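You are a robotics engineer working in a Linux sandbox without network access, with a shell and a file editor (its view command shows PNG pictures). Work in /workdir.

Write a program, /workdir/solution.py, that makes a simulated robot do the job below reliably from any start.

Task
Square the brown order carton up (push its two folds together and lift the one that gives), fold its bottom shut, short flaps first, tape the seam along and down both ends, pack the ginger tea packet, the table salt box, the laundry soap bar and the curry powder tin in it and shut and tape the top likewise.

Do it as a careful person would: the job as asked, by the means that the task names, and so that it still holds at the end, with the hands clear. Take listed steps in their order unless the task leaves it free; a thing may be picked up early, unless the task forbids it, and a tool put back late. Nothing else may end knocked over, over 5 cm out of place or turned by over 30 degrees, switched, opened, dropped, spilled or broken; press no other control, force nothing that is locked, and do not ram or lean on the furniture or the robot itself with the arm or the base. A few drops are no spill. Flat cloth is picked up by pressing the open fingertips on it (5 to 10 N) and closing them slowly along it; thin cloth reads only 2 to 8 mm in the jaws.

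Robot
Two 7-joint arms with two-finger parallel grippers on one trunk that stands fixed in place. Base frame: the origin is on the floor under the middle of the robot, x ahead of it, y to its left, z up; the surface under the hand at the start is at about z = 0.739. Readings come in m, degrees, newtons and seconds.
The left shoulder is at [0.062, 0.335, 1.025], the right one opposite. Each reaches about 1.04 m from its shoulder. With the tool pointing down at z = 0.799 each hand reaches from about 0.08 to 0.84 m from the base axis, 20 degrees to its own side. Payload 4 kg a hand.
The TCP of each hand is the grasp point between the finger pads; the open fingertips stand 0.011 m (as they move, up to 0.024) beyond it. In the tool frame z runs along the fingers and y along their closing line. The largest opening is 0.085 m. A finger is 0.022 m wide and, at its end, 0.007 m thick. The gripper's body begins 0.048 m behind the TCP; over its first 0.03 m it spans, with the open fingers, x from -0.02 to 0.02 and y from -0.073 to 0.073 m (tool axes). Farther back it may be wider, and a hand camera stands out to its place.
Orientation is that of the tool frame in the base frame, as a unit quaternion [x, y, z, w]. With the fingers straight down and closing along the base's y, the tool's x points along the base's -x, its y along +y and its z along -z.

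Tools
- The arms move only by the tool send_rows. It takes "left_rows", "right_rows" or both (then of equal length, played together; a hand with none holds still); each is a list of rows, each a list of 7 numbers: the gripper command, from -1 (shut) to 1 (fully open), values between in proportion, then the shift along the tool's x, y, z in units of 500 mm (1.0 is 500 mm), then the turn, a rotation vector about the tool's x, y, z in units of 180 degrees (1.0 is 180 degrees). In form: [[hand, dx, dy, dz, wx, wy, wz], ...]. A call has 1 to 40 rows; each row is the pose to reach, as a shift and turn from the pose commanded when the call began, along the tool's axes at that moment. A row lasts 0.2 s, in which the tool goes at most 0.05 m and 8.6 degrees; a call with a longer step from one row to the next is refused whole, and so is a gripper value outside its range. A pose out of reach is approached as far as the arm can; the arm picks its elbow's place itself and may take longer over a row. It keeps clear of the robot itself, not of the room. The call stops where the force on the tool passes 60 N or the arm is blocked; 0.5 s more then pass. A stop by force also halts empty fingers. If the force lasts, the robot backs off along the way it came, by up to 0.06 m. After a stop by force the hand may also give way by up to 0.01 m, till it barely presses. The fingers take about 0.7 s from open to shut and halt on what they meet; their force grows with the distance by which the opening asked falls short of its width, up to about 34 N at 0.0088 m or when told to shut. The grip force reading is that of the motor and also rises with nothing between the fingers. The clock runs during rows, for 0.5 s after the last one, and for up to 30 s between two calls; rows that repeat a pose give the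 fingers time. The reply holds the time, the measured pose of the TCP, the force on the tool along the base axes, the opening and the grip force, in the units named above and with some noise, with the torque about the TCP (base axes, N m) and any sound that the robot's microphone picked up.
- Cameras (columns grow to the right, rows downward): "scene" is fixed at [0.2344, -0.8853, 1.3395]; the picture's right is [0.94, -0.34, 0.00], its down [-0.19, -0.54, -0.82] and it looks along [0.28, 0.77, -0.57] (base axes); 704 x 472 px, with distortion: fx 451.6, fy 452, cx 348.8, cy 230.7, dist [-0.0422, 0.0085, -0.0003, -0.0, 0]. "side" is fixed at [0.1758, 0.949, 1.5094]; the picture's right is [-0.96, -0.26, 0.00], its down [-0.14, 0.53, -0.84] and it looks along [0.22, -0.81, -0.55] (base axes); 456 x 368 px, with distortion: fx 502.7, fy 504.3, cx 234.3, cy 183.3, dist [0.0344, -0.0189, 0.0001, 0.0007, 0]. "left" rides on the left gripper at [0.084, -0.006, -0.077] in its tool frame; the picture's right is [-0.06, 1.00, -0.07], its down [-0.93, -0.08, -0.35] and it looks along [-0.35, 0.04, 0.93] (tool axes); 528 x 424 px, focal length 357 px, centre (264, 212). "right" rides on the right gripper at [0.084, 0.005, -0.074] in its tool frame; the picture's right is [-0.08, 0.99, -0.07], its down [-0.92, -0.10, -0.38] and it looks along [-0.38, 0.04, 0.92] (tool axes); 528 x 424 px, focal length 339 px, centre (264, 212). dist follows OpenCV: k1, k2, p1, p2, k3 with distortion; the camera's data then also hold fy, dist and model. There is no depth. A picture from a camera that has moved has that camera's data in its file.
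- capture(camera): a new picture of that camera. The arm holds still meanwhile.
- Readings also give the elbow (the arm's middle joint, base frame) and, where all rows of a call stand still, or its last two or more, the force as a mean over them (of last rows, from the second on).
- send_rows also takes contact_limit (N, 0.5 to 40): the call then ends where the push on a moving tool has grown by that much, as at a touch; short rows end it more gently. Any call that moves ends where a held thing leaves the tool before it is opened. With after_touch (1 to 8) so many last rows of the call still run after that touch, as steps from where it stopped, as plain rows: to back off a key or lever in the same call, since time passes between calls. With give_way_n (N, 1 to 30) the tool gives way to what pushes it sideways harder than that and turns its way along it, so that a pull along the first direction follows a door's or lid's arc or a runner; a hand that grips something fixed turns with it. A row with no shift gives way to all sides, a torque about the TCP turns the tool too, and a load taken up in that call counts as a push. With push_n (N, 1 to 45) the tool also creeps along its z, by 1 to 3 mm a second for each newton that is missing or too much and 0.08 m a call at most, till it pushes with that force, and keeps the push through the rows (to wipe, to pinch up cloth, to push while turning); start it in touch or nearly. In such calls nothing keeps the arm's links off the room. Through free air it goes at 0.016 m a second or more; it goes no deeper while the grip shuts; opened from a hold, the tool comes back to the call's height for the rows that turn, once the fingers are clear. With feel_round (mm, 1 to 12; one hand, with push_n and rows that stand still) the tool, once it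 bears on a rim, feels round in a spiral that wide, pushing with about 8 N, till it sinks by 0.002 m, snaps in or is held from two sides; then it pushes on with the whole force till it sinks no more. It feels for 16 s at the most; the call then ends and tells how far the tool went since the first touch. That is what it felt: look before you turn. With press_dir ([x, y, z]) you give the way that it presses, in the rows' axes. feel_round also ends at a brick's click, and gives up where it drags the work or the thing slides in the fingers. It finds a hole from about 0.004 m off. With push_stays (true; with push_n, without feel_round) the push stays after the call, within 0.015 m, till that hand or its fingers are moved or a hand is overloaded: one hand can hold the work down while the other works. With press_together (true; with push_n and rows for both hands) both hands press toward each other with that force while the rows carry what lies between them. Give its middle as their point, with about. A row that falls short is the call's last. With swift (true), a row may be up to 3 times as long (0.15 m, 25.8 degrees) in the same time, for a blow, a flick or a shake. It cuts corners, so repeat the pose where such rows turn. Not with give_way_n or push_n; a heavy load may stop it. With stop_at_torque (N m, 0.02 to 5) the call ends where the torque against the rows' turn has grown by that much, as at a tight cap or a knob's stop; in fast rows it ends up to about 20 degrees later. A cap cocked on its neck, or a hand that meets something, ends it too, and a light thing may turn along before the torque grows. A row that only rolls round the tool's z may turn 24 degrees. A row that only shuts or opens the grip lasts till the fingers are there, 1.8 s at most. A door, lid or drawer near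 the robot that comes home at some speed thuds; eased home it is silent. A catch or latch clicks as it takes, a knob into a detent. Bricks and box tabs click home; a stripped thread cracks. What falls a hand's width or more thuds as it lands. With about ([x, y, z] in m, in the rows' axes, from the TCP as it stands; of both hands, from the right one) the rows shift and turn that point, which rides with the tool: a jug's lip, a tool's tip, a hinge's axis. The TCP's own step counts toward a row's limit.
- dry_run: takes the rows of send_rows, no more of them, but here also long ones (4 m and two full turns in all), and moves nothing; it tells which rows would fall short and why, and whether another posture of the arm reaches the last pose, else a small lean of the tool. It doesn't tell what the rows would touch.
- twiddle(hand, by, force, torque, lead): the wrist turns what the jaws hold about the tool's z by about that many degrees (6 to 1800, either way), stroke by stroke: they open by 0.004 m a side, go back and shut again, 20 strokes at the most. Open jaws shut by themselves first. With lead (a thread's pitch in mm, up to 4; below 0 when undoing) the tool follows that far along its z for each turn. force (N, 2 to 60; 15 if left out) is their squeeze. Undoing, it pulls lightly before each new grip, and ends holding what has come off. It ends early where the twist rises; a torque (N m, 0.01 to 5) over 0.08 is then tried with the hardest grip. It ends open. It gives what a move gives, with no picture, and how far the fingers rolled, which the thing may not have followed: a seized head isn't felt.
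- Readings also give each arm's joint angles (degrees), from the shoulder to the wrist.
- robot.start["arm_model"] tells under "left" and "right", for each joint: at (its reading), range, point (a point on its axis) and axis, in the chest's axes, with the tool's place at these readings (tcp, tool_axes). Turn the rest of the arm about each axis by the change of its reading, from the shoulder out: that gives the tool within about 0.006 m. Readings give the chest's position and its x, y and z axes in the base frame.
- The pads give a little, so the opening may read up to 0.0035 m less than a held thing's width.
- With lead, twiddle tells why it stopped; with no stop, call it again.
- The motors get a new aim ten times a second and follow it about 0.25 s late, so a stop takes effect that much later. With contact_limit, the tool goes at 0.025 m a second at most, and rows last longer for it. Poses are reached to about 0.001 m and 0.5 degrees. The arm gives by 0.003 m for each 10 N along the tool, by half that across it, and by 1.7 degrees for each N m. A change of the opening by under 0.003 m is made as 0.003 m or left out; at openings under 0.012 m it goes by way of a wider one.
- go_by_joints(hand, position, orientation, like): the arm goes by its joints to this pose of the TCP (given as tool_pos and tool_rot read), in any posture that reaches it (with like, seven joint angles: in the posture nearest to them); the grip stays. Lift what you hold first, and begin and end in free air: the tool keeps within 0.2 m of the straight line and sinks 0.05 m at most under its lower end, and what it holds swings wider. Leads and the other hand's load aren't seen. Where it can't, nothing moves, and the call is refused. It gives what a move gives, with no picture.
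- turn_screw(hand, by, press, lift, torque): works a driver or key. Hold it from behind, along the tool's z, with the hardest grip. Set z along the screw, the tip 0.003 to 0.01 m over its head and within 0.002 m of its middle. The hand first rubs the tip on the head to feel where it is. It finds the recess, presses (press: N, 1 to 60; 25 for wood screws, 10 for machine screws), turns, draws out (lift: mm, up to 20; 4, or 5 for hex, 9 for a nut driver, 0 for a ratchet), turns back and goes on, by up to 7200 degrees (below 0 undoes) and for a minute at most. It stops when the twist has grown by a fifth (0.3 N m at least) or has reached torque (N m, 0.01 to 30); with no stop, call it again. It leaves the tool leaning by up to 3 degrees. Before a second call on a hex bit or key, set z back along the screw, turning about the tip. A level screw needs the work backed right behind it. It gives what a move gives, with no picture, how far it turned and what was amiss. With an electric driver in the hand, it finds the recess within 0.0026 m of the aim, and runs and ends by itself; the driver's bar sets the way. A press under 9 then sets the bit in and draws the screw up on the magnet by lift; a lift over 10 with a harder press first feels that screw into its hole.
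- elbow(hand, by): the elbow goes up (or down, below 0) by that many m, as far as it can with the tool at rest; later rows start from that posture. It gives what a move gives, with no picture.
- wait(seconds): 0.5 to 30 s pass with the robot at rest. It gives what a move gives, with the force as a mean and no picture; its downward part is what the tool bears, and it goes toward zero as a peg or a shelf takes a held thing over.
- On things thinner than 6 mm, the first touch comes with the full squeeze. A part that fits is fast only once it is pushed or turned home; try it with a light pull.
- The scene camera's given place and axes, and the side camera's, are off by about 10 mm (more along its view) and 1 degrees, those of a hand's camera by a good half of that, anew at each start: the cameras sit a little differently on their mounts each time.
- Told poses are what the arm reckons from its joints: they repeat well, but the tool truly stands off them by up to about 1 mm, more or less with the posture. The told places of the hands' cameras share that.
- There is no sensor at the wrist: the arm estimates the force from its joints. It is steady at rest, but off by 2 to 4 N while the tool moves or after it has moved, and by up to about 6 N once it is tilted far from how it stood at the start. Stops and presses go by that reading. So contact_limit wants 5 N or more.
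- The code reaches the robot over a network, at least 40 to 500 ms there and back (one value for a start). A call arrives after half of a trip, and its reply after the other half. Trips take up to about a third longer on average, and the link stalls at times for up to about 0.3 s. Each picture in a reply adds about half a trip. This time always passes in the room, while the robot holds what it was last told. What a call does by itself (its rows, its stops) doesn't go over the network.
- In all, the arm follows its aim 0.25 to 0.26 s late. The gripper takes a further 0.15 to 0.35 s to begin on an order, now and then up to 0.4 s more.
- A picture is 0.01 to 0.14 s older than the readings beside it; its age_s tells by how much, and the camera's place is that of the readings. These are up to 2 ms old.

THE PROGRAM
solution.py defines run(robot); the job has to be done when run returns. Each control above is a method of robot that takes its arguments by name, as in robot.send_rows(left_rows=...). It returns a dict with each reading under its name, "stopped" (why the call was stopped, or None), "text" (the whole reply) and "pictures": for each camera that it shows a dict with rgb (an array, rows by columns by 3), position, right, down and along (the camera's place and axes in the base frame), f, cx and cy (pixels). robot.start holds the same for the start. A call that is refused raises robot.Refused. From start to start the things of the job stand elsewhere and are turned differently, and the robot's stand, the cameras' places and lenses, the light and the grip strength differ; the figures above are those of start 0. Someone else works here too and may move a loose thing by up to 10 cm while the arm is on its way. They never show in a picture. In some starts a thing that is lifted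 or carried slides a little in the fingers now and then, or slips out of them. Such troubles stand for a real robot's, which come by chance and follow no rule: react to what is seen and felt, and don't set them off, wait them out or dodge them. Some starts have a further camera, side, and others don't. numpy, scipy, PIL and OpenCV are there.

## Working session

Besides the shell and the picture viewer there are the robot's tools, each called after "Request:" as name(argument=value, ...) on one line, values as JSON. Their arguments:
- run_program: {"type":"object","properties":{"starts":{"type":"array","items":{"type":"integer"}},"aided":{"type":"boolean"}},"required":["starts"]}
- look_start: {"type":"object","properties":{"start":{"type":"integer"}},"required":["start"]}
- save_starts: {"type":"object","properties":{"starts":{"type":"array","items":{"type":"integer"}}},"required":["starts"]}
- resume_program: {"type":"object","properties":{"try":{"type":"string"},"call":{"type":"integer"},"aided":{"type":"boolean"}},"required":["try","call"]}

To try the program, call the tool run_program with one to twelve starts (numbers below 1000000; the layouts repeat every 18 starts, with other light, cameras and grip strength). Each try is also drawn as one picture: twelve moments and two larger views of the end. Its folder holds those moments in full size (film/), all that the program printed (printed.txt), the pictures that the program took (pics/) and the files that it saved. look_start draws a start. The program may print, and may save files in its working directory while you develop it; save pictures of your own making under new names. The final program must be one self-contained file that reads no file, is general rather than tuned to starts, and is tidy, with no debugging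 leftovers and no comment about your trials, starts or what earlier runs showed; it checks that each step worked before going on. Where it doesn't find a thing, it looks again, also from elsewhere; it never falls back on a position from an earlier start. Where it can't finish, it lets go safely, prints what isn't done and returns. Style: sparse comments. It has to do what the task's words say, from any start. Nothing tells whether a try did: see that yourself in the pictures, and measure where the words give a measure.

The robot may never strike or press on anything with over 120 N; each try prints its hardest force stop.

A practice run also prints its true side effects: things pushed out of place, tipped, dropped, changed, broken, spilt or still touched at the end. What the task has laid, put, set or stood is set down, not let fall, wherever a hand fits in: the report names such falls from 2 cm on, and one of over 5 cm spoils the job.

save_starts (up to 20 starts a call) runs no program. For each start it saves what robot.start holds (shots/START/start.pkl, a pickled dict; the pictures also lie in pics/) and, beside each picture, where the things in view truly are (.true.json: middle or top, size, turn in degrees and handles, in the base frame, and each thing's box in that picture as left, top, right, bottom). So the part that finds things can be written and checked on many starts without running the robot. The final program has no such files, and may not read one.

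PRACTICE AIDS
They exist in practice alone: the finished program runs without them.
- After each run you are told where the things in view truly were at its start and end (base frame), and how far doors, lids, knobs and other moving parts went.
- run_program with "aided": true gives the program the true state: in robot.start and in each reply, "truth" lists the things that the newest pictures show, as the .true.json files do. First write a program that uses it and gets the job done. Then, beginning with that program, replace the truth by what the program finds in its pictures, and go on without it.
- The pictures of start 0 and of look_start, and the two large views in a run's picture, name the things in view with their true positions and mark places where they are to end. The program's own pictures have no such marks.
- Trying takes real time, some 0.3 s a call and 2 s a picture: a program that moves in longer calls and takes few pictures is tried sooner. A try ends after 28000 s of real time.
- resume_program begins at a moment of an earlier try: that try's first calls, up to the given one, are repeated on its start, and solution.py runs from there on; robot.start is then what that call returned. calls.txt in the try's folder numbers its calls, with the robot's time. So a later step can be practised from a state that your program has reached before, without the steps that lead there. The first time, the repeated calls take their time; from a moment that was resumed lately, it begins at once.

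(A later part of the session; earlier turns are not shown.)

```bash
cd /workdir && ls && ls src dev keep && wc src/*
```

```text
dev
keep
mk.py
p.sh
pics
runs
sc.sh
shots
solution.py
src
start0
v
dev:
_sol.py
_vis.py
base.py
dbg.py
e1.py
e2.py
e3.py
e4.py
e5.py
e6.py
e7.py
e8.py
e9.py
ed.py
fake.py
gun0.py
hook.py
kin.py
lay.py
mk.py
mont.py
off.py
rect.py
stub.py
sumfake.py
top.py
vis.py
x1.py
x2.py

keep:
027_start17
028_start17
032_start17
035_start17
036_start17
037_start17

src:
a_geo.py
b_bot.py
c_eyes.py
d_job.py
  243  1358  9535 src/a_geo.py
  172  1124  9028 src/b_bot.py
  309  1977 16286 src/c_eyes.py
  386  2186 19285 src/d_job.py
 1110  6645 54134 total
```

```bash
cd /workdir && cat src/a_geo.py src/b_bot.py
```

```text
"""Erects, tapes, packs and seals the order carton. Lengths are in metres, angles in degrees."""
import itertools
import math
import re

import cv2
import numpy as np
from scipy.optimize import least_squares
from scipy.spatial.transform import Rotation

X, Y, Z = np.eye(3)
HANDS = ('left', 'right')
OPEN = 0.085
WIDE, SHUT = dict.fromkeys(HANDS, OPEN), dict.fromkeys(HANDS, 0.0)

# Carton, measured from its middle to the middle of the board.
HALF_LENGTH, HALF_WIDTH = 0.107, 0.077
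SHORT_HINGE, LONG_HINGE = 0.0468, 0.0507
FLAP, SKIN = 0.075, 0.002
FLAT_MIDDLE = 0.0065

GOODS = {
    'ginger tea packet': (0.095, 0.050, 0.036),
    'table salt box': (0.085, 0.052, 0.040),
    'laundry soap bar': (0.100, 0.046, 0.034),
    'curry powder tin': (0.050, 0.050, 0.042),
}
TIN = 'curry powder tin'
CARTON, GUN, LEAFLET = 'brown order carton', 'red tape gun', 'carton leaflet'

# Tape gun in its own axes: x to the nose, y to the side of the roll, z off the steel plate.
GUN_SIZE = (0.307, 0.125, 0.058)
HANDLE = np.array([-0.044, -0.018, 0.0])
GUN_GRIP = (-0.087, -0.018, 0.0), (0.132, 0.020, 0.030)
ROLL = np.array([0.036, 0.009, 0.0])
HUB, HUB_RADIUS = ROLL + Z * 0.025, 0.037
ROLLER, ROLLER_RADIUS = np.array([0.1415, -0.050, 0.0]), 0.012
GUN_SPHERES = [(0.036, 0.009, 0, 0.056), (0.13, -0.04, 0, 0.03), (0.09, -0.03, 0, 0.035), (-0.135, -0.018, 0, 0.022),
               (-0.09, -0.018, 0, 0.022)]

HANDY = np.array([0.47, -0.12])     # where both hands work best
ELBOW_ROOM = 0.17
TAB = 0.066                         # tape down each end
# How far the hands aim past a surface; the give of the arms turns that into a push.
CLAMP, HOLD_DOWN, WALL_PRESS, TOP_PRESS = 0.005, 0.012, 0.008, 0.004


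class Trouble(Exception):
    pass


def unit(v):
    v = np.asarray(v, float)
    return v / np.linalg.norm(v)


def cos_sin(deg):
    return math.cos(math.radians(deg)), math.sin(math.radians(deg))


def swung(a, b, deg):
    c, s = cos_sin(deg)
    return a * c + b * s


def turn(axis, deg):
    return cv2.Rodrigues(unit(axis) * math.radians(deg))[0]


def heading(v):
    return math.degrees(math.atan2(v[1], v[0]))


def wrap(deg, period=360):
    return (deg + period / 2) % period - period / 2


def frame(z, x):
    z = unit(z)
    x = unit(x - z * np.dot(x, z))
    return np.column_stack([x, np.cross(z, x), z])


def angle(a, b):
    return math.degrees(math.acos(np.clip((np.trace(a.T @ b) - 1) / 2, -1, 1)))


def within(a, b, slack):
    return np.linalg.norm(a[0] - b[0]) < slack and angle(a[1], b[1]) < 400 * slack


def blend(a, b, s):
    twist = Rotation.from_matrix(a[1].T @ b[1]).as_rotvec()
    return a[0] + s * (b[0] - a[0]), a[1] @ cv2.Rodrigues(s * twist)[0]


def shifted(pose, by):
    return pose[0] + by, pose[1]


def carried(pose, about, to, R):
    return to + R @ (pose[0] - about), R @ pose[1]


def by_hand(steps):
    steps = steps if isinstance(steps, list) else [steps]
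    return {h: [step[h] for step in steps] for h in steps[0]}


def raised(step, by):
    return {h: shifted(pose, Z * by) for h, pose in step.items()}


def only(hand, steps):
    return [{hand: step[hand]} for step in steps]


def other(hand):
    return HANDS[hand == 'left']


def tip_length(gap):
    return float(np.interp(gap, [0, 0.03, 0.05, 0.07, OPEN], [0.024, 0.0232, 0.0212, 0.0168, 0.011]))


def touching(R, point, *normals, gap=0.0, finger=0):
    """Tool pose at which the fingertips (or the one on that side of the tool) touch planes through a point."""
    thick = 0.0035 if finger else gap / 2 + 0.007
    stand_off = sum(n * (abs(R[:, 0] @ n) * 0.011 + abs(R[:, 1] @ n) * thick) for n in normals)
    return point + stand_off - R @ [0, finger * (gap / 2 + thick), tip_length(gap)], R


def on_flap(R, hinge, out, fold, reach, **fingers):
    """Tool pose that holds an upright flap folded that far, away from the side `out`."""
    normal = swung(out, Z, fold)
    return touching(R, hinge + swung(Z, -out, fold) * reach + normal * SKIN, normal, **fingers)


def gun_grasp(slope):
    """Pose of the tool in the gun's axes, and the gun's spheres in the tool's."""
    R = frame(swung(X, -Z, slope), X)
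    return (HANDLE, R), [(*(R.T @ (np.array(p) - HANDLE)), radius) for *p, radius in GUN_SPHERES]


class Box:
    def __init__(self, centre, R, size):
        self.centre, self.R, self.half = np.array(centre, float), R, np.array(size) / 2

    def but(self, **changes):
        return Box(**{'centre': self.centre, 'R': self.R, 'size': 2 * self.half, **changes})

    def distance(self, points):
        q = np.abs((points - self.centre) @ self.R) - self.half
        return np.linalg.norm(np.maximum(q, 0), axis=-1) + np.minimum(q.max(-1), 0)


class Carton(Box):
    """Axes: along the seam, across it, bottom to top. folds: of the (short, long) flaps at the bottom and the top."""

    def __init__(self, centre, R, corner=90, folds=((0, 0), (0, 0))):
        self.corner, self.folds = corner, folds
        super().__init__(centre, R, 2 * np.abs(self.panels()).max((0, 1)) + 2 * SKIN)

    def but(self, **changes):
        return Carton(**{'centre': self.centre, 'R': self.R, 'corner': self.corner, 'folds': self.folds, **changes})

    def panels(self):
        length, width = X * (HALF_LENGTH - SKIN), swung(-X, Y, self.corner) * (HALF_WIDTH - SKIN)
        quads = []
        for kind, (middle, half, hinge) in enumerate([(length, width, SHORT_HINGE), (width, -length, LONG_HINGE)]):
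            inward = unit(np.cross(Z, half))
            middle = middle - inward * SKIN
            spans = [(-Z * hinge, Z * hinge)]
            spans += [(end * hinge, end * hinge + swung(end, inward, fold[kind]) * FLAP)
                      for end, fold in zip((-Z, Z), self.folds)]
            quads += [[middle + a - half, middle + a + half, middle + b + half, middle + b - half] for a, b in spans]
        return np.concatenate([quads, np.array(quads) * [-1, -1, 1]])


class Arm:
    """Shoulder, elbow and wrist model of one arm, to tell how well it reaches a chain of poses."""
    SWIVELS = np.arange(-40, 91, 10)
    LIMITS = np.array([175, 126, 175, 145, 175, 117, 175.0])

    def __init__(self, hand, start):
        model = start['arm_model'][hand]
        points = np.array(model['point']) + start['chest position']
        self.side = 1 if hand == 'left' else -1
        self.shoulder = np.r_[points[0, :2], points[1, 2]]
        self.upper = np.linalg.norm(points[3] - points[1])
        self.fore = np.linalg.norm(points[5] - points[3])
        self.hand = np.linalg.norm(np.array(model['tcp']) - model['point'][5])

    def orientation(self, q):
        s = self.side
        return (turn(Z, -s * q[0]) @ turn(Y, q[1]) @ turn(Z, s * q[2]) @ turn(Y, q[3])
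                @ turn(Z, s * q[4]) @ turn(Y, q[5]) @ turn(Z, s * q[6] + 180))

    def postures(self, poses):
        """Joint angles, elbow places and degrees of room for each pose and each swivel of the elbow."""
        def euler(M):
            return np.degrees([np.arctan2(M[..., 1, 2], M[..., 0, 2]), np.arccos(np.clip(M[..., 2, 2], -1, 1)),
                               np.arctan2(M[..., 2, 1], -M[..., 2, 0])])

        def units(v):
            return v / np.linalg.norm(v, axis=-1, keepdims=True)

        a, b, s = self.upper, self.fore, self.side
        R = np.array([pose[1] for pose in poses])[:, None]
        wrist = np.array([pose[0] for pose in poses])[:, None] - self.hand * R[..., 2] - self.shoulder
        reach = np.linalg.norm(wrist, axis=-1, keepdims=True)
        n, span = wrist / reach, np.clip(reach, a - b + 0.002, a + b - 0.002)
        along = (a * a - b * b + span ** 2) / (2 * span)
        up = units(Z - n * n[..., 2:])
        swivel = np.radians(self.SWIVELS)[None, :, None]
        elbow = n * along + np.sqrt(a * a - along ** 2) * (np.cos(swivel) * up + np.sin(swivel) * s * np.cross(up, n))
        upper, fore = elbow / a, (n * span - elbow) / b
        axis = units(np.cross(upper, fore))
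        q1, q2, q3 = euler(np.stack([np.cross(axis, upper), axis, upper], -1))
        q5, q6, q7 = euler(np.stack([np.cross(axis, fore), axis, fore], -2) @ (R * [-1, -1, 1]))
        q4 = np.degrees(np.arccos(np.clip((upper * fore).sum(-1), -1, 1)))
        q = np.stack([-s * q1, q2, s * q3, q4, s * q5, q6, s * q7], -1)
        room = np.minimum((self.LIMITS - np.abs(q)).min(-1), (a + b - reach[..., 0]) * 500)
        forward = np.degrees(np.arccos(n[..., 2]) - np.arccos(along[..., 0] / a))
        return q, elbow + self.shoulder, np.minimum(np.minimum(room, q6 - 8), forward + 10)

    def plan(self, poses, now=None):
        """Cost, joint angles and elbow places of the chain of postures that keeps most room."""
        q, elbow, room = self.postures(poses)
        own = (np.maximum(0, 22 - room) ** 2 + 500 * np.maximum(0, 5 - room) + 0.03 * (self.SWIVELS - 20) ** 2
               + 1e5 * np.maximum(0, self.shoulder[2] + 0.02 - elbow[..., 2]) ** 2)
        cost = own[0] + (0 if now is None else 1e5 * (np.abs(q[0] - now).max(1) > 130))
        links = []
        for k in range(1, len(poses)):
            jump = np.abs(q[k][:, None] - q[k - 1][None]).max(2)
            total = cost[None] + 0.01 * jump ** 2 + 1e5 * (jump > 130)
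            links.append(total.argmin(1))
            cost = own[k] + total.min(1)
        chain = [int(cost.argmin())]
        for link in reversed(links):
            chain.insert(0, int(link[chain[0]]))
        pick = np.arange(len(poses)), chain
        return own[pick].max() + 1e5 * (cost.min() - own[pick].sum() >= 1e5), q[pick], elbow[pick]


class Bot:
    """Moves the hands through steps (a pose for each hand named) and keeps them clear of the known things."""
    # Spheres (x, y, z, radius) that cover gripper, camera and wrist in the tool's axes.
    BODY = [(0, 0.048, -0.05, 0.022), (0, -0.048, -0.05, 0.022), (0, 0.048, -0.08, 0.024), (0, -0.048, -0.08, 0.024),
            (0, 0, -0.115, 0.04), (0, 0, -0.17, 0.045), (0, 0, -0.24, 0.05), (0, 0, -0.31, 0.06),
            (0.082, 0, -0.096, 0.027), (0.06, 0, -0.164, 0.038), (-0.038, 0, -0.1, 0.022)]

    def __init__(self, robot):
        self.robot = robot
        self.last = robot.start
        self.arm = {h: Arm(h, robot.start) for h in HANDS}
        self.aim = {h: self.pose(h) for h in HANDS}
        self.jaw = {h: self.gap(h) for h in HANDS}
        self.load = {h: [] for h in HANDS}
        self.things = {'trunk': Box((-0.06, 0, 1.1), np.eye(3), (0.08, 0.08, 0.9))}
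        self.table = 0.74
        self.heard = ''

    def pose(self, h):
        return np.array(self.last[h + '_tool_pos']), Rotation.from_quat(self.last[h + '_tool_rot']).as_matrix()

    def gap(self, h):
        return self.last[h + '_finger_gap']

    def force(self, h):
        return np.array(self.last.get(h + '_mean force') or self.last[h + '_wrist_force'])

    def joints(self, h):
        return np.array(self.last[h + '_joint angles'])

    def spheres(self, h, poses, elbows, gap):
        own = np.array(self.BODY + [(0, s * (gap / 2 + 0.004), z, 0.011) for s in (1, -1)
                                    for z in (-0.02, tip_length(gap) - 0.011)] + self.load[h])
        hand = np.array([p + own[:, :3] @ R.T for p, R in poses])
        wrist, shoulder = hand[:, 7], self.arm[h].shoulder
        links = [wrist + s * (elbows - wrist) for s in (0.25, 0.5, 0.75, 1)]
        links += [elbows + s * (shoulder - elbows) for s in (0.25, 0.5, 0.75, 1)]
        links += [links[-1] - Z * 0.1, links[-1] - Z * 0.2]
        return np.concatenate([hand, np.stack(links, 1)], 1), np.r_[own[:, 3], [0.055] * len(links)]

    def rate(self, steps, jaw=None, skip=(), margin=0.02, onward=False):
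        """How awkward these poses are for the joints, and how near they come to things and to each other."""
        cost, bodies, gaps, tracks = 0.0, [], [], by_hand(steps)
        for h, poses in tracks.items():
            resting = all(pose is self.aim[h] for pose in poses)
            poses = poses[:1] if resting else poses
            strain, _, elbows = self.arm[h].plan(poses, self.joints(h) if onward else None)
            points, radii = self.spheres(h, poses, elbows, (jaw or {}).get(h, self.jaw[h]))
            bodies.append((points, radii))
            if not resting:
                cost += strain
                gaps += [(box.distance(points) - radii).min(1) for name, box in self.things.items() if name not in skip]
                gaps.append((points[..., 2] - radii).min(1) - self.table + margin)
        if len(bodies) == 2:
            (a, ra), (b, rb) = bodies
            gaps.append((np.linalg.norm(a[:, :, None] - b[:, None], axis=3) - ra[:, None] - rb).min((1, 2)))
        return cost + sum(500 * (np.maximum(0, 1 - gap / margin) ** 2).sum() for gap in gaps)

    def best(self, motion, *options, jaw=None, skip=(CARTON,)):
        """The least awkward motion (a list of phases, each a list of steps) among all combinations of the options."""
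        return min((motion(*choice) for choice in itertools.product(*options)),
                   key=lambda phases: self.rate(sum(phases, []), jaw, skip))

    def each(self, motion, *options, **rating):
        """The same for two hands that keep apart anyway, each choosing for itself."""
        left, right = (self.best(motion, [h], *options, **rating) for h in HANDS)
        return [[{**a, **b} for a, b in zip(*phase)] for phase in zip(left, right)]

    def row(self, h, p, R):
        p0, R0 = self.aim[h]
        turned = Rotation.from_matrix(R0.T @ R).as_rotvec() / math.pi
        return [float(v) for v in (np.clip(2 * self.jaw[h] / OPEN - 1, -1, 1), *(R0.T @ (p - p0) / 0.5), *turned)]

    def send(self, fine, **options):
        """Plays one row for each step. Returns why the rows ended early, or None."""
        rows = {h + '_rows': [self.row(h, *pose) for pose in poses] for h, poses in by_hand(fine).items()}
        self.last = self.robot.send_rows(**rows, **options)
        self.heard += self.last.get('heard') or ''
        why = self.last['stopped']
        self.aim.update({h: self.pose(h) for h in HANDS} if why else fine[-1])
        for h in fine[-1]:
            if not within(self.pose(h), self.aim[h], 0.02 + 0.001 * np.linalg.norm(self.force(h))):
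                why = f'the {h} hand fell short'
                self.aim.update({h: self.pose(h) for h in fine[-1]})
        return why

    def path(self, steps, pace, deg):
        now, fine = dict(self.aim), []
        for to in steps if isinstance(steps, list) else [steps]:
            n = math.ceil(max(max(np.linalg.norm(to[h][0] - now[h][0]) / pace, angle(now[h][1], to[h][1]) / deg, 1)
                              for h in to))
            fine += [{h: blend(now[h], to[h], (i + 1) / n) for h in to} for i in range(n)]
            now = to
        return fine

    def attempt(self, steps, pace=0.03, deg=8.0, hold=0, jaw=None, **options):
        """Returns why the hands did not get through the steps, or None."""
        fine, before = self.path(steps, pace, deg), dict(self.aim)
        fine += fine[-1:] * hold
        self.jaw.update({h: jaw[h] for h in fine[0] if h in (jaw or {})})
        while fine:
            why = self.send(fine[:40], **options)
            parted = re.search(r'row (\d+) \((\w+) hand\): the held thing left', why or '')
            if parted and not self.load[parted[2]]:
                # Empty fingers that come off the card count as having lost it.
                fine = self.path([{**before, **step} for step in fine[int(parted[1]) - 1:]], pace, deg)
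            elif why:
                return why
            else:
                fine = fine[40:]
        return None

    def move(self, steps, **how):
        why = self.attempt(steps, **how)
        if why:
            raise Trouble(why)

    def insist(self, step, **how):
        """Moves on past the step by as much as the arms give under their load."""
        self.move({h: shifted(pose, self.aim[h][0] - self.pose(h)[0]) for h, pose in step.items()}, **how)

    def grip(self, **jaws):
        self.attempt({h: self.aim[h] for h in jaws}, hold=1, jaw=jaws)

    def route(self, h, poses, height, inward):
        """Waypoints to the first of these poses, turning the tool the way round that its joints allow."""
        arm, home = self.arm[h], np.array([0.42, self.arm[h].side * 0.3, 0])
        ends = []
        for p, R in (self.aim[h], poses[0]):
            via = p + inward * (home - p)
            ends.append((np.r_[via[:2], max(p[2], height)], R))
        q0 = arm.plan([self.aim[h], ends[0]], self.joints(h))[1][-1]
        q1 = arm.plan([ends[1]] + poses)[1][0]
        n = math.ceil(np.abs(q1 - q0).max() / 30 + 1e-6)
        middle = [(ends[0][0] + s * (ends[1][0] - ends[0][0]), arm.orientation(q0 + s * (q1 - q0)))
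                  for s in np.arange(1, n) / n]
        return [ends[0]] + middle + [ends[1], poses[0]]

    def travel(self, steps, jaw=None, skip=()):
        """Takes the hands through free air to the first step, in postures that suit the later ones."""
        todo = by_hand(steps)
        while todo:
            ways = []
            for (h, poses), rise, inward in itertools.product(todo.items(), (0, 0.06, 0.12, 0.2, 0.3), (0, 0.35, 0.8)):
                low = min(self.aim[h][0][2], poses[0][0][2])
                way = [{h: pose} for pose in self.route(h, poses, low + rise, inward)]
                fine = [{**self.aim, **step} for step in self.path(way, 0.03, 15)]
                ways.append((self.rate(fine, jaw, skip, 0.03, onward=True) + 8 * len(fine), h, way))
            _, h, way = min(ways, key=lambda w: w[0])
            poses = todo.pop(h)
            if self.attempt(way, pace=0.048, deg=8.4, jaw=jaw) or self.joints(h)[5] < 0:
                self.untwist(h, poses)
            self.settle(h, poses[0])

    def settle(self, h, goal):
        """After a stop, or with a load, the hand stands a little off its aim."""
        if not within(self.pose(h), goal, 0.0015):
            self.aim[h] = self.pose(h)
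            self.move({h: goal})

    def untwist(self, h, poses):
        p, R = poses[0]
        try:
            self.last = self.robot.go_by_joints(hand=h, position=(p + Z * 0.05).tolist(),
                                                orientation=Rotation.from_matrix(R).as_quat().tolist(),
                                                like=self.arm[h].plan(poses)[1][0].tolist())
        except self.robot.Refused as refusal:
            raise Trouble(f'the {h} hand cannot get there: {refusal}') from None
        self.aim[h] = self.pose(h)
        self.move({h: poses[0]})
```

```bash
cd /workdir && cat src/c_eyes.py
```

```text
TEA, SALT, SOAP = list(GOODS)[:3]
# log(red / green), log(green / blue) and their spreads
COLOURS = {CARTON: (0.24, 0.32, 0.09, 0.12), TEA: (0.53, 0.70, 0.10, 0.25), SALT: (0.01, 0.01, 0.08, 0.10),
           SOAP: (0.11, 0.83, 0.09, 0.18), GUN: (0.80, 0.10, 0.17, 0.14)}
MATCH = 0.45
VIEW_DISTANCE = {CARTON: 0.44, GUN: 0.38}


def cuboid(centre, size):
    return np.array(centre) + np.array(list(itertools.product((-0.5, 0.5), repeat=3))) * size


def parts(name, thing):
    """The convex pieces of a thing that show its colour, each as corner points in the base frame."""
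    if name == CARTON:
        quads = thing.panels()
        normals = np.cross(quads[:, 1] - quads[:, 0], quads[:, 2] - quads[:, 1])[:, None]
        normals *= SKIN / np.linalg.norm(normals, axis=2, keepdims=True)
        local = np.concatenate([quads + normals, quads - normals], 1)
    elif name == GUN:
        local = [cuboid(*GUN_GRIP), np.array([HUB + swung(X, Y, deg) * HUB_RADIUS for deg in range(0, 360, 10)])]
    else:
        local = [cuboid((0, 0, 0), 2 * thing.half)]
    return [thing.centre + points @ thing.R.T for points in local]


def fill(mask, outlines, value):
    for points in outlines:
        cv2.fillConvexPoly(mask, cv2.convexHull(np.clip(points * 16, -1e6, 1e6).round().astype(np.int32)), value, shift=4)
    return mask


class Shot:
    """A picture of a hand camera, sorted by colour. `fix` corrects the camera's place and axes."""

    def __init__(self, picture, fix):
        self.rgb, self.fix = picture['rgb'].astype(np.float32), fix
        self.place = np.array(picture['position'])
        self.axes = np.column_stack([picture[k] for k in ('right', 'down', 'along')])
        self.focal, self.middle = picture['f'], np.array([picture['cx'], picture['cy']]) - 0.5
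        tone = np.log(cv2.GaussianBlur(self.rgb, (0, 0), 0.8) + 8)
        self.light, self.hue = tone.mean(2), -np.diff(tone, axis=2)
        bluish = (self.hue[..., 0] < -0.1) & (self.hue.sum(2) < -0.15)
        bluish |= bluish.mean() < 0.02
        table = (*np.minimum(np.median(self.hue[bluish], 0), (-0.17, 0.07)), 0.09, 0.11)
        label = np.argmin([(((self.hue - c[:2]) / c[2:]) ** 2).sum(2) for c in (*COLOURS.values(), table)], 0)
        label[self.light < 3.2] = -1
        self.masks = {name: label == k for k, name in enumerate((*COLOURS, 'table'))}
        bright = self.light > np.median(self.light[bluish]) + 0.2
        self.masks[LEAFLET] = (self.masks[SALT] | self.masks[CARTON]) & bright
        self.masks[SALT] &= bright

    def mask(self, name):
        size = {CARTON: 3, LEAFLET: 9}.get(name, 7)
        return cv2.morphologyEx(self.masks[name].astype(np.float32), cv2.MORPH_CLOSE, np.ones((size, size))) * 2 - 1

    def erase(self, name, thing):
        body = parts(name, thing) if name != GUN else [thing.centre + cuboid(ROLL, (0.11, 0.11, 0.06)) @ thing.R.T]
        covered = fill(np.zeros(self.light.shape, np.uint8), map(self.pixels, body), 1)
        for key in (COLOURS.keys() | {LEAFLET}) - {name}:
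            self.masks[key] &= cv2.dilate(covered, np.ones((5, 5))) == 0

    def pixels(self, points, fix=None):
        fix = self.fix if fix is None else fix
        local = ((points - self.place) @ self.axes - fix[:3]) @ cv2.Rodrigues(fix[3:])[0]
        return self.middle + self.focal * local[..., :2] / np.maximum(local[..., 2:], 0.01)

    def cast(self, points, height):
        eye = self.place + self.axes @ self.fix[:3]
        return eye + (points - eye) * (height - eye[2]) / (points[..., 2:] - eye[2])

    def at(self, image, pixels):
        return cv2.remap(image, pixels.astype(np.float32), None, cv2.INTER_LINEAR)

    def plan(self, image, centre, reach, cell):
        """The image laid out on a level grid round that point, and the grid."""
        span = np.arange(-round(reach / cell), round(reach / cell) + 1) * cell
        grid = centre + span[:, None, None] * X + span[None, :, None] * Y
        return self.at(image, self.pixels(grid)), grid

    def match(self, name, thing, reach, yaws):
        """Score (1 is a full match) and pose of the best overlap of the thing's outline with its colour."""
        if name == TIN and thing.R[2, 2] > 0.5:
            return self.match_lid(thing, reach)
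        size = np.linalg.norm(thing.half) * 1.5 + 0.02
        cell = size / 50
        seen, grid = self.plan(self.mask(name), thing.centre, reach + size, cell)
        far = np.linalg.norm(grid - thing.centre, axis=2) > reach
        found = []
        for yaw in yaws:
            turned = thing.but(R=turn(Z, yaw) @ thing.R)
            outlines = [(self.cast(p, thing.centre[2]) - thing.centre)[:, 1::-1] / cell + 50 for p in parts(name, turned)]
            inside = fill(np.zeros((101, 101), np.float32), outlines, 1)
            rim = cv2.dilate(inside, np.ones((11, 11))) - inside
            score = cv2.filter2D(seen, -1, 0.65 * inside / inside.sum() - 0.35 * rim / rim.sum()) - 9 * far
            found.append((score.max(), turned.but(centre=grid.reshape(-1, 3)[score.argmax()])))
        return max(found, key=lambda f: f[0])

    def match_lid(self, tin, reach):
        """The tin is known by the rings on its lid."""
        top = tin.centre + Z * tin.half[2]
        light, grid = self.plan(self.light, top, reach, 0.001)
        coloured = self.plan(np.float32(self.masks[GUN] | self.masks[TEA] | self.masks[SOAP]), top, reach, 0.001)[0]
        dx, dy = np.gradient(light)
        slope = (dx + 1j * dy) ** 2 / (dx * dx + dy * dy + 0.03 ** 2)
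        span = np.arange(-28, 29)
        spoke = span[:, None] + 1j * span
        rings = np.exp(2j * np.angle(spoke)) * (np.abs(np.abs(spoke) - 20) < 6.5)
        score = (cv2.filter2D(slope.real, -1, rings.real) + cv2.filter2D(slope.imag, -1, rings.imag)) / np.abs(rings).sum()
        score = 2 * score - 2 * cv2.blur(coloured, (35, 35))
        return score.max(), tin.but(centre=grid.reshape(-1, 3)[score.argmax()] - Z * tin.half[2])

    def edges(self, name, thing, window, fix):
        """Points on the thing's outline (as blends of two corners), their normals, where the picture has the edge,
        and the share of the outline that has one."""
        outlines = [self.pixels(p, fix) for p in parts(name, thing)]
        corners = np.concatenate(outlines)
        samples, first = [], 0
        for points in outlines:
            hull = cv2.convexHull(points.astype(np.float32), returnPoints=False)[:, 0] + first
            first += len(points)
            for i, j in zip(hull, np.roll(hull, -1)):
                n = min(int(np.linalg.norm(corners[j] - corners[i]) / 4), 150)
                samples += [(i, j, (k + 0.5) / n) for k in range(n)]
        i, j, s = (np.array(column) for column in zip(*samples))
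        run = corners[j] - corners[i]
        at = corners[i] + run * s[:, None]
        normal = run[:, ::-1] * [1, -1] / np.linalg.norm(run, axis=1, keepdims=True)
        free = fill(np.ones(self.light.shape, np.float32), outlines, 0)
        outer = (self.at(free, at[:, None] + normal[:, None] * [[2], [5]]) > 0.99).all(1)
        offsets = np.arange(-window - 4, window + 5)
        colour = self.at(self.mask(name), at[:, None] + normal[:, None] * offsets[:, None])
        drop = cv2.filter2D(colour, -1, np.array([[1.0] * 4 + [0] + [-1] * 4]) / 8)[:, 4:-4]
        best = (drop - 0.01 * np.abs(offsets[4:-4])).argmax(1)
        at = at + normal * (best - window)[:, None]
        across = self.at(self.rgb, at[:, None] + normal[:, None] * np.arange(-3, 4)[:, None])
        step = across[:, :1] - across[:, -1:]
        share = np.clip(((across - across[:, -1:]) * step).sum(2) / ((step ** 2).sum(2) + 1), 0, 1)
        at += normal * (share.sum(1, keepdims=True) - 3.5)
        keep = outer & (drop.max(1) > 0.75)
        return i[keep], j[keep], s[keep, None], normal[keep], at[keep], outer.sum()


class Eyes:
    def __init__(self, bot):
        self.bot, self.things = bot, bot.things
        self.fix = {h: np.zeros(6) for h in HANDS}
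        self.top = np.zeros((0, 2), np.float32)
        self.mount = {}
        for h in HANDS:
            (p, R), shot = bot.pose(h), Shot(bot.robot.start['pictures'][h], self.fix[h])
            self.mount[h] = R.T @ (shot.place - p), R.T @ shot.axes

    def shoot(self, h):
        return Shot(self.bot.robot.capture(camera=h)['pictures'][h], self.fix[h])

    def viewpoint(self, h, target, distance, slant, veer, roll):
        away = swung(X, Y, heading(target - self.bot.arm[h].shoulder) - veer * self.bot.arm[h].side)
        along = swung(-Z, away, slant)
        place, axes = self.mount[h]
        R = turn(along, roll) @ frame(along, np.cross(away, Z)) @ turn(X, -3) @ axes.T
        return target - along * distance - R @ place, R

    def view(self, h, target, distance, slants=(0, 12, 25, 40), veers=(0, 30), rolls=(-60, 0, 60), shoot=True):
        bot = self.bot

        def awkward(option):
            pose = self.viewpoint(h, target, distance, *option)
            return bot.rate({**bot.aim, h: pose}, margin=0.06) + 0.2 * angle(pose[1], bot.aim[h][1]) + 3 * option[0]

        pose = self.viewpoint(h, target, distance, *min(itertools.product(slants, veers, rolls), key=awkward))
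        bot.travel({h: pose}, WIDE)
        return shoot and self.shoot(h)

    def park(self, h):
        pose = self.viewpoint(h, np.array([0.58, 0.17 if h == 'left' else -0.47, 0.74]), 0.6, -4, 0, 0)
        if np.linalg.norm(pose[0] - self.bot.aim[h][0]) > 0.01:
            self.bot.travel({h: pose}, WIDE)

    def fit(self, name, thing, shots, calibrate=False):
        """Moves the thing's outline onto the edges in the pictures. Returns the share that fits, and the thing."""
        spread = np.array([0.03, 0.03, 15, 10, 10, 10] + ([0.005] * 3 + [0.01] * 3) * 2 * calibrate)

        def model(x):
            moved = {'centre': thing.centre + [x[0], x[1], 0], 'R': turn(Z, x[2]) @ thing.R}
            if name == CARTON and thing.corner > 20:
                moved['corner'] = thing.corner + x[3]
                moved['folds'] = [np.add(fold, x[4:6] * (fold[1] < 80 and end * thing.R[2, 2] > 0.5))
                                  for end, fold in zip((-1, 1), thing.folds)]
            return thing.but(**moved)

        def fixes(x):
            return [shot.fix + (x[6:12] if shot.fix is self.fix['left'] else x[12:]) if calibrate else shot.fix
                    for shot in shots]

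        def misfit(x):
            corners = np.concatenate(parts(name, model(x)))
            gaps = []
            for shot, fix, (i, j, s, normal, at, _) in zip(shots, fixes(x), edges):
                uv = shot.pixels(corners, fix)
                gaps.append(((uv[i] + (uv[j] - uv[i]) * s - at) * normal).sum(1))
            return np.concatenate(gaps)

        x = np.zeros(len(spread))
        for window in (16, 8, 4, 3):
            edges = [shot.edges(name, model(x), window, fix) for shot, fix in zip(shots, fixes(x))]
            for _ in range(3):
                weight = 0.5 / np.hypot(1, misfit(x) * 4 / window)
                x = least_squares(lambda y: np.r_[misfit(y * spread) * weight, y], x / spread, max_nfev=3).x * spread
        share = (np.abs(misfit(x)) < 2).sum() / max(20, sum(e[-1] for e in edges))
        if calibrate:
            self.fix['left'] += x[6:12]
            self.fix['right'] += x[12:]
        return share, model(x)

    def shapes(self, name):
        """The ways in which a thing can lie on the table."""
        table = self.bot.table
        if name == CARTON:
            return [self.things.get(CARTON) or Carton(Z * (table + FLAT_MIDDLE), frame(X, Y), 2)]
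        if name == LEAFLET:
            return [Box(Z * (table + 0.132), frame(swung(Z, X, 27), X), (0.004, 0.42, 0.297))]
        a, b, c = GOODS.get(name, GUN_SIZE)
        sizes = [(a, b, c), (a, c, b), (b, c, a)][:1 if name in (GUN, TIN) else 3]
        return [Box(Z * (table + size[2] / 2), np.eye(3), size) for size in sizes]

    def seek(self, name, shots, near=None):
        """Score and rough pose of the best match in these pictures, near a place or anywhere."""
        yaws = {CARTON: range(-48, 49, 8), LEAFLET: range(-32, 33, 8), GUN: range(0, 360, 8)}.get(name, range(0, 180, 12))
        shape, found = self.shapes(name)[0], []
        for shot in shots:
            middle = shot.cast(shot.place + shot.axes[:, 2], shape.centre[2]) if near is None else near
            thing = shape.but(centre=np.r_[middle[:2], shape.centre[2]])
            thing = shot.match(name, thing, 0.45 if near is None else 0.14, yaws)[1]
            for _ in range(2):
                score, thing = shot.match(name, thing, 0.05, range(-6, 7, 2))
            found.append((score, thing))
        return max(found, key=lambda f: f[0])

    def search(self, name, shots=()):
        """Looks over the whole table, from more places if need be."""
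        shots = list(shots)
        places = [('left', 0.5, 0.1), ('right', 0.5, -0.35), ('right', 0.75, -0.25), ('left', 0.7, 0.25),
                  ('right', 0.65, -0.65), ('left', 0.35, 0.35), ('right', 0.35, -0.6)]
        while True:
            score, thing = self.seek(name, shots) if shots else (0, None)
            if score > MATCH * (0.4 if name == LEAFLET else 1):
                self.things[name] = thing
                return thing
            if not places:
                raise Trouble(f'the {name} is not to be seen')
            h, x, y = places.pop(0)
            self.park(other(h))
            shots = [self.view(h, np.array([x, y, self.bot.table]), 0.55)]
            self.hide_others(name, shots)

    def hide_others(self, name, shots):
        for shot, big in itertools.product(shots, (CARTON, GUN, LEAFLET)):
            if big in self.things and name not in (big, CARTON):
                shot.erase(big, self.things[big])

    def find(self, name, hands=HANDS):
        """Looks at a thing from near by, and follows it if it is not where it was."""
        angles = {'slants': (25, 35), 'veers': (20, 45)} if len(hands) == 2 else {}
        for _ in range(4):
            known = self.things[name]
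            for h in hands:
                self.view(h, known.centre, VIEW_DISTANCE.get(name, 0.25), shoot=False, **angles)
            shots = [self.shoot(h) for h in hands]
            self.hide_others(name, shots)
            score, thing = self.seek(name, shots, known.centre)
            if score < MATCH:
                self.search(name)
                continue
            if name != TIN:
                ways = [shape.but(centre=np.r_[thing.centre[:2], shape.centre[2]], R=thing.R) for shape in self.shapes(name)]
                score, thing = max((self.fit(name, way, shots) for way in ways), key=lambda f: f[0])
            self.things[name] = thing
            if score > MATCH and np.linalg.norm(thing.centre - known.centre) < 0.04:
                return thing
        raise Trouble(f'the {name} does not look as it should')

    def to_edge(self, points):
        return np.array([cv2.pointPolygonTest(self.top, (float(p[0]), float(p[1])), True) for p in points])

    def survey(self, shots):
        """Finds the table top and all things on it."""
        seen = 0
        for shot in shots:
            mask, grid = shot.plan(np.float32(shot.masks['table']), np.array([0.6, -0.15, self.bot.table]), 0.8, 0.005)
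            seen = np.maximum(seen, mask)
        seen = cv2.morphologyEx(np.uint8(cv2.blur(seen, (3, 3)) > 0.5), cv2.MORPH_OPEN, np.ones((7, 7)))
        top = max(cv2.findContours(seen, cv2.RETR_EXTERNAL, cv2.CHAIN_APPROX_SIMPLE)[0], key=cv2.contourArea)[:, 0]
        self.top = cv2.convexHull(np.float32(grid[top[:, 1], top[:, 0], :2]))
        for name in (CARTON, GUN, LEAFLET, *GOODS):
            self.hide_others(name, shots)
            self.search(name, shots)

    def calibrate(self):
        """Sees the flat carton with each camera turned two ways, which tells how the cameras sit on the hands."""
        shots = []
        for h in HANDS:
            shots += [self.view(h, self.things[CARTON].centre, 0.44, rolls=(roll,)) for roll in (-70, 70)]
            self.park(h)
        flat = self.seek(CARTON, shots, self.things[CARTON].centre)[1]
        share, self.things[CARTON] = self.fit(CARTON, flat, shots, calibrate=True)
        return share, shots
```

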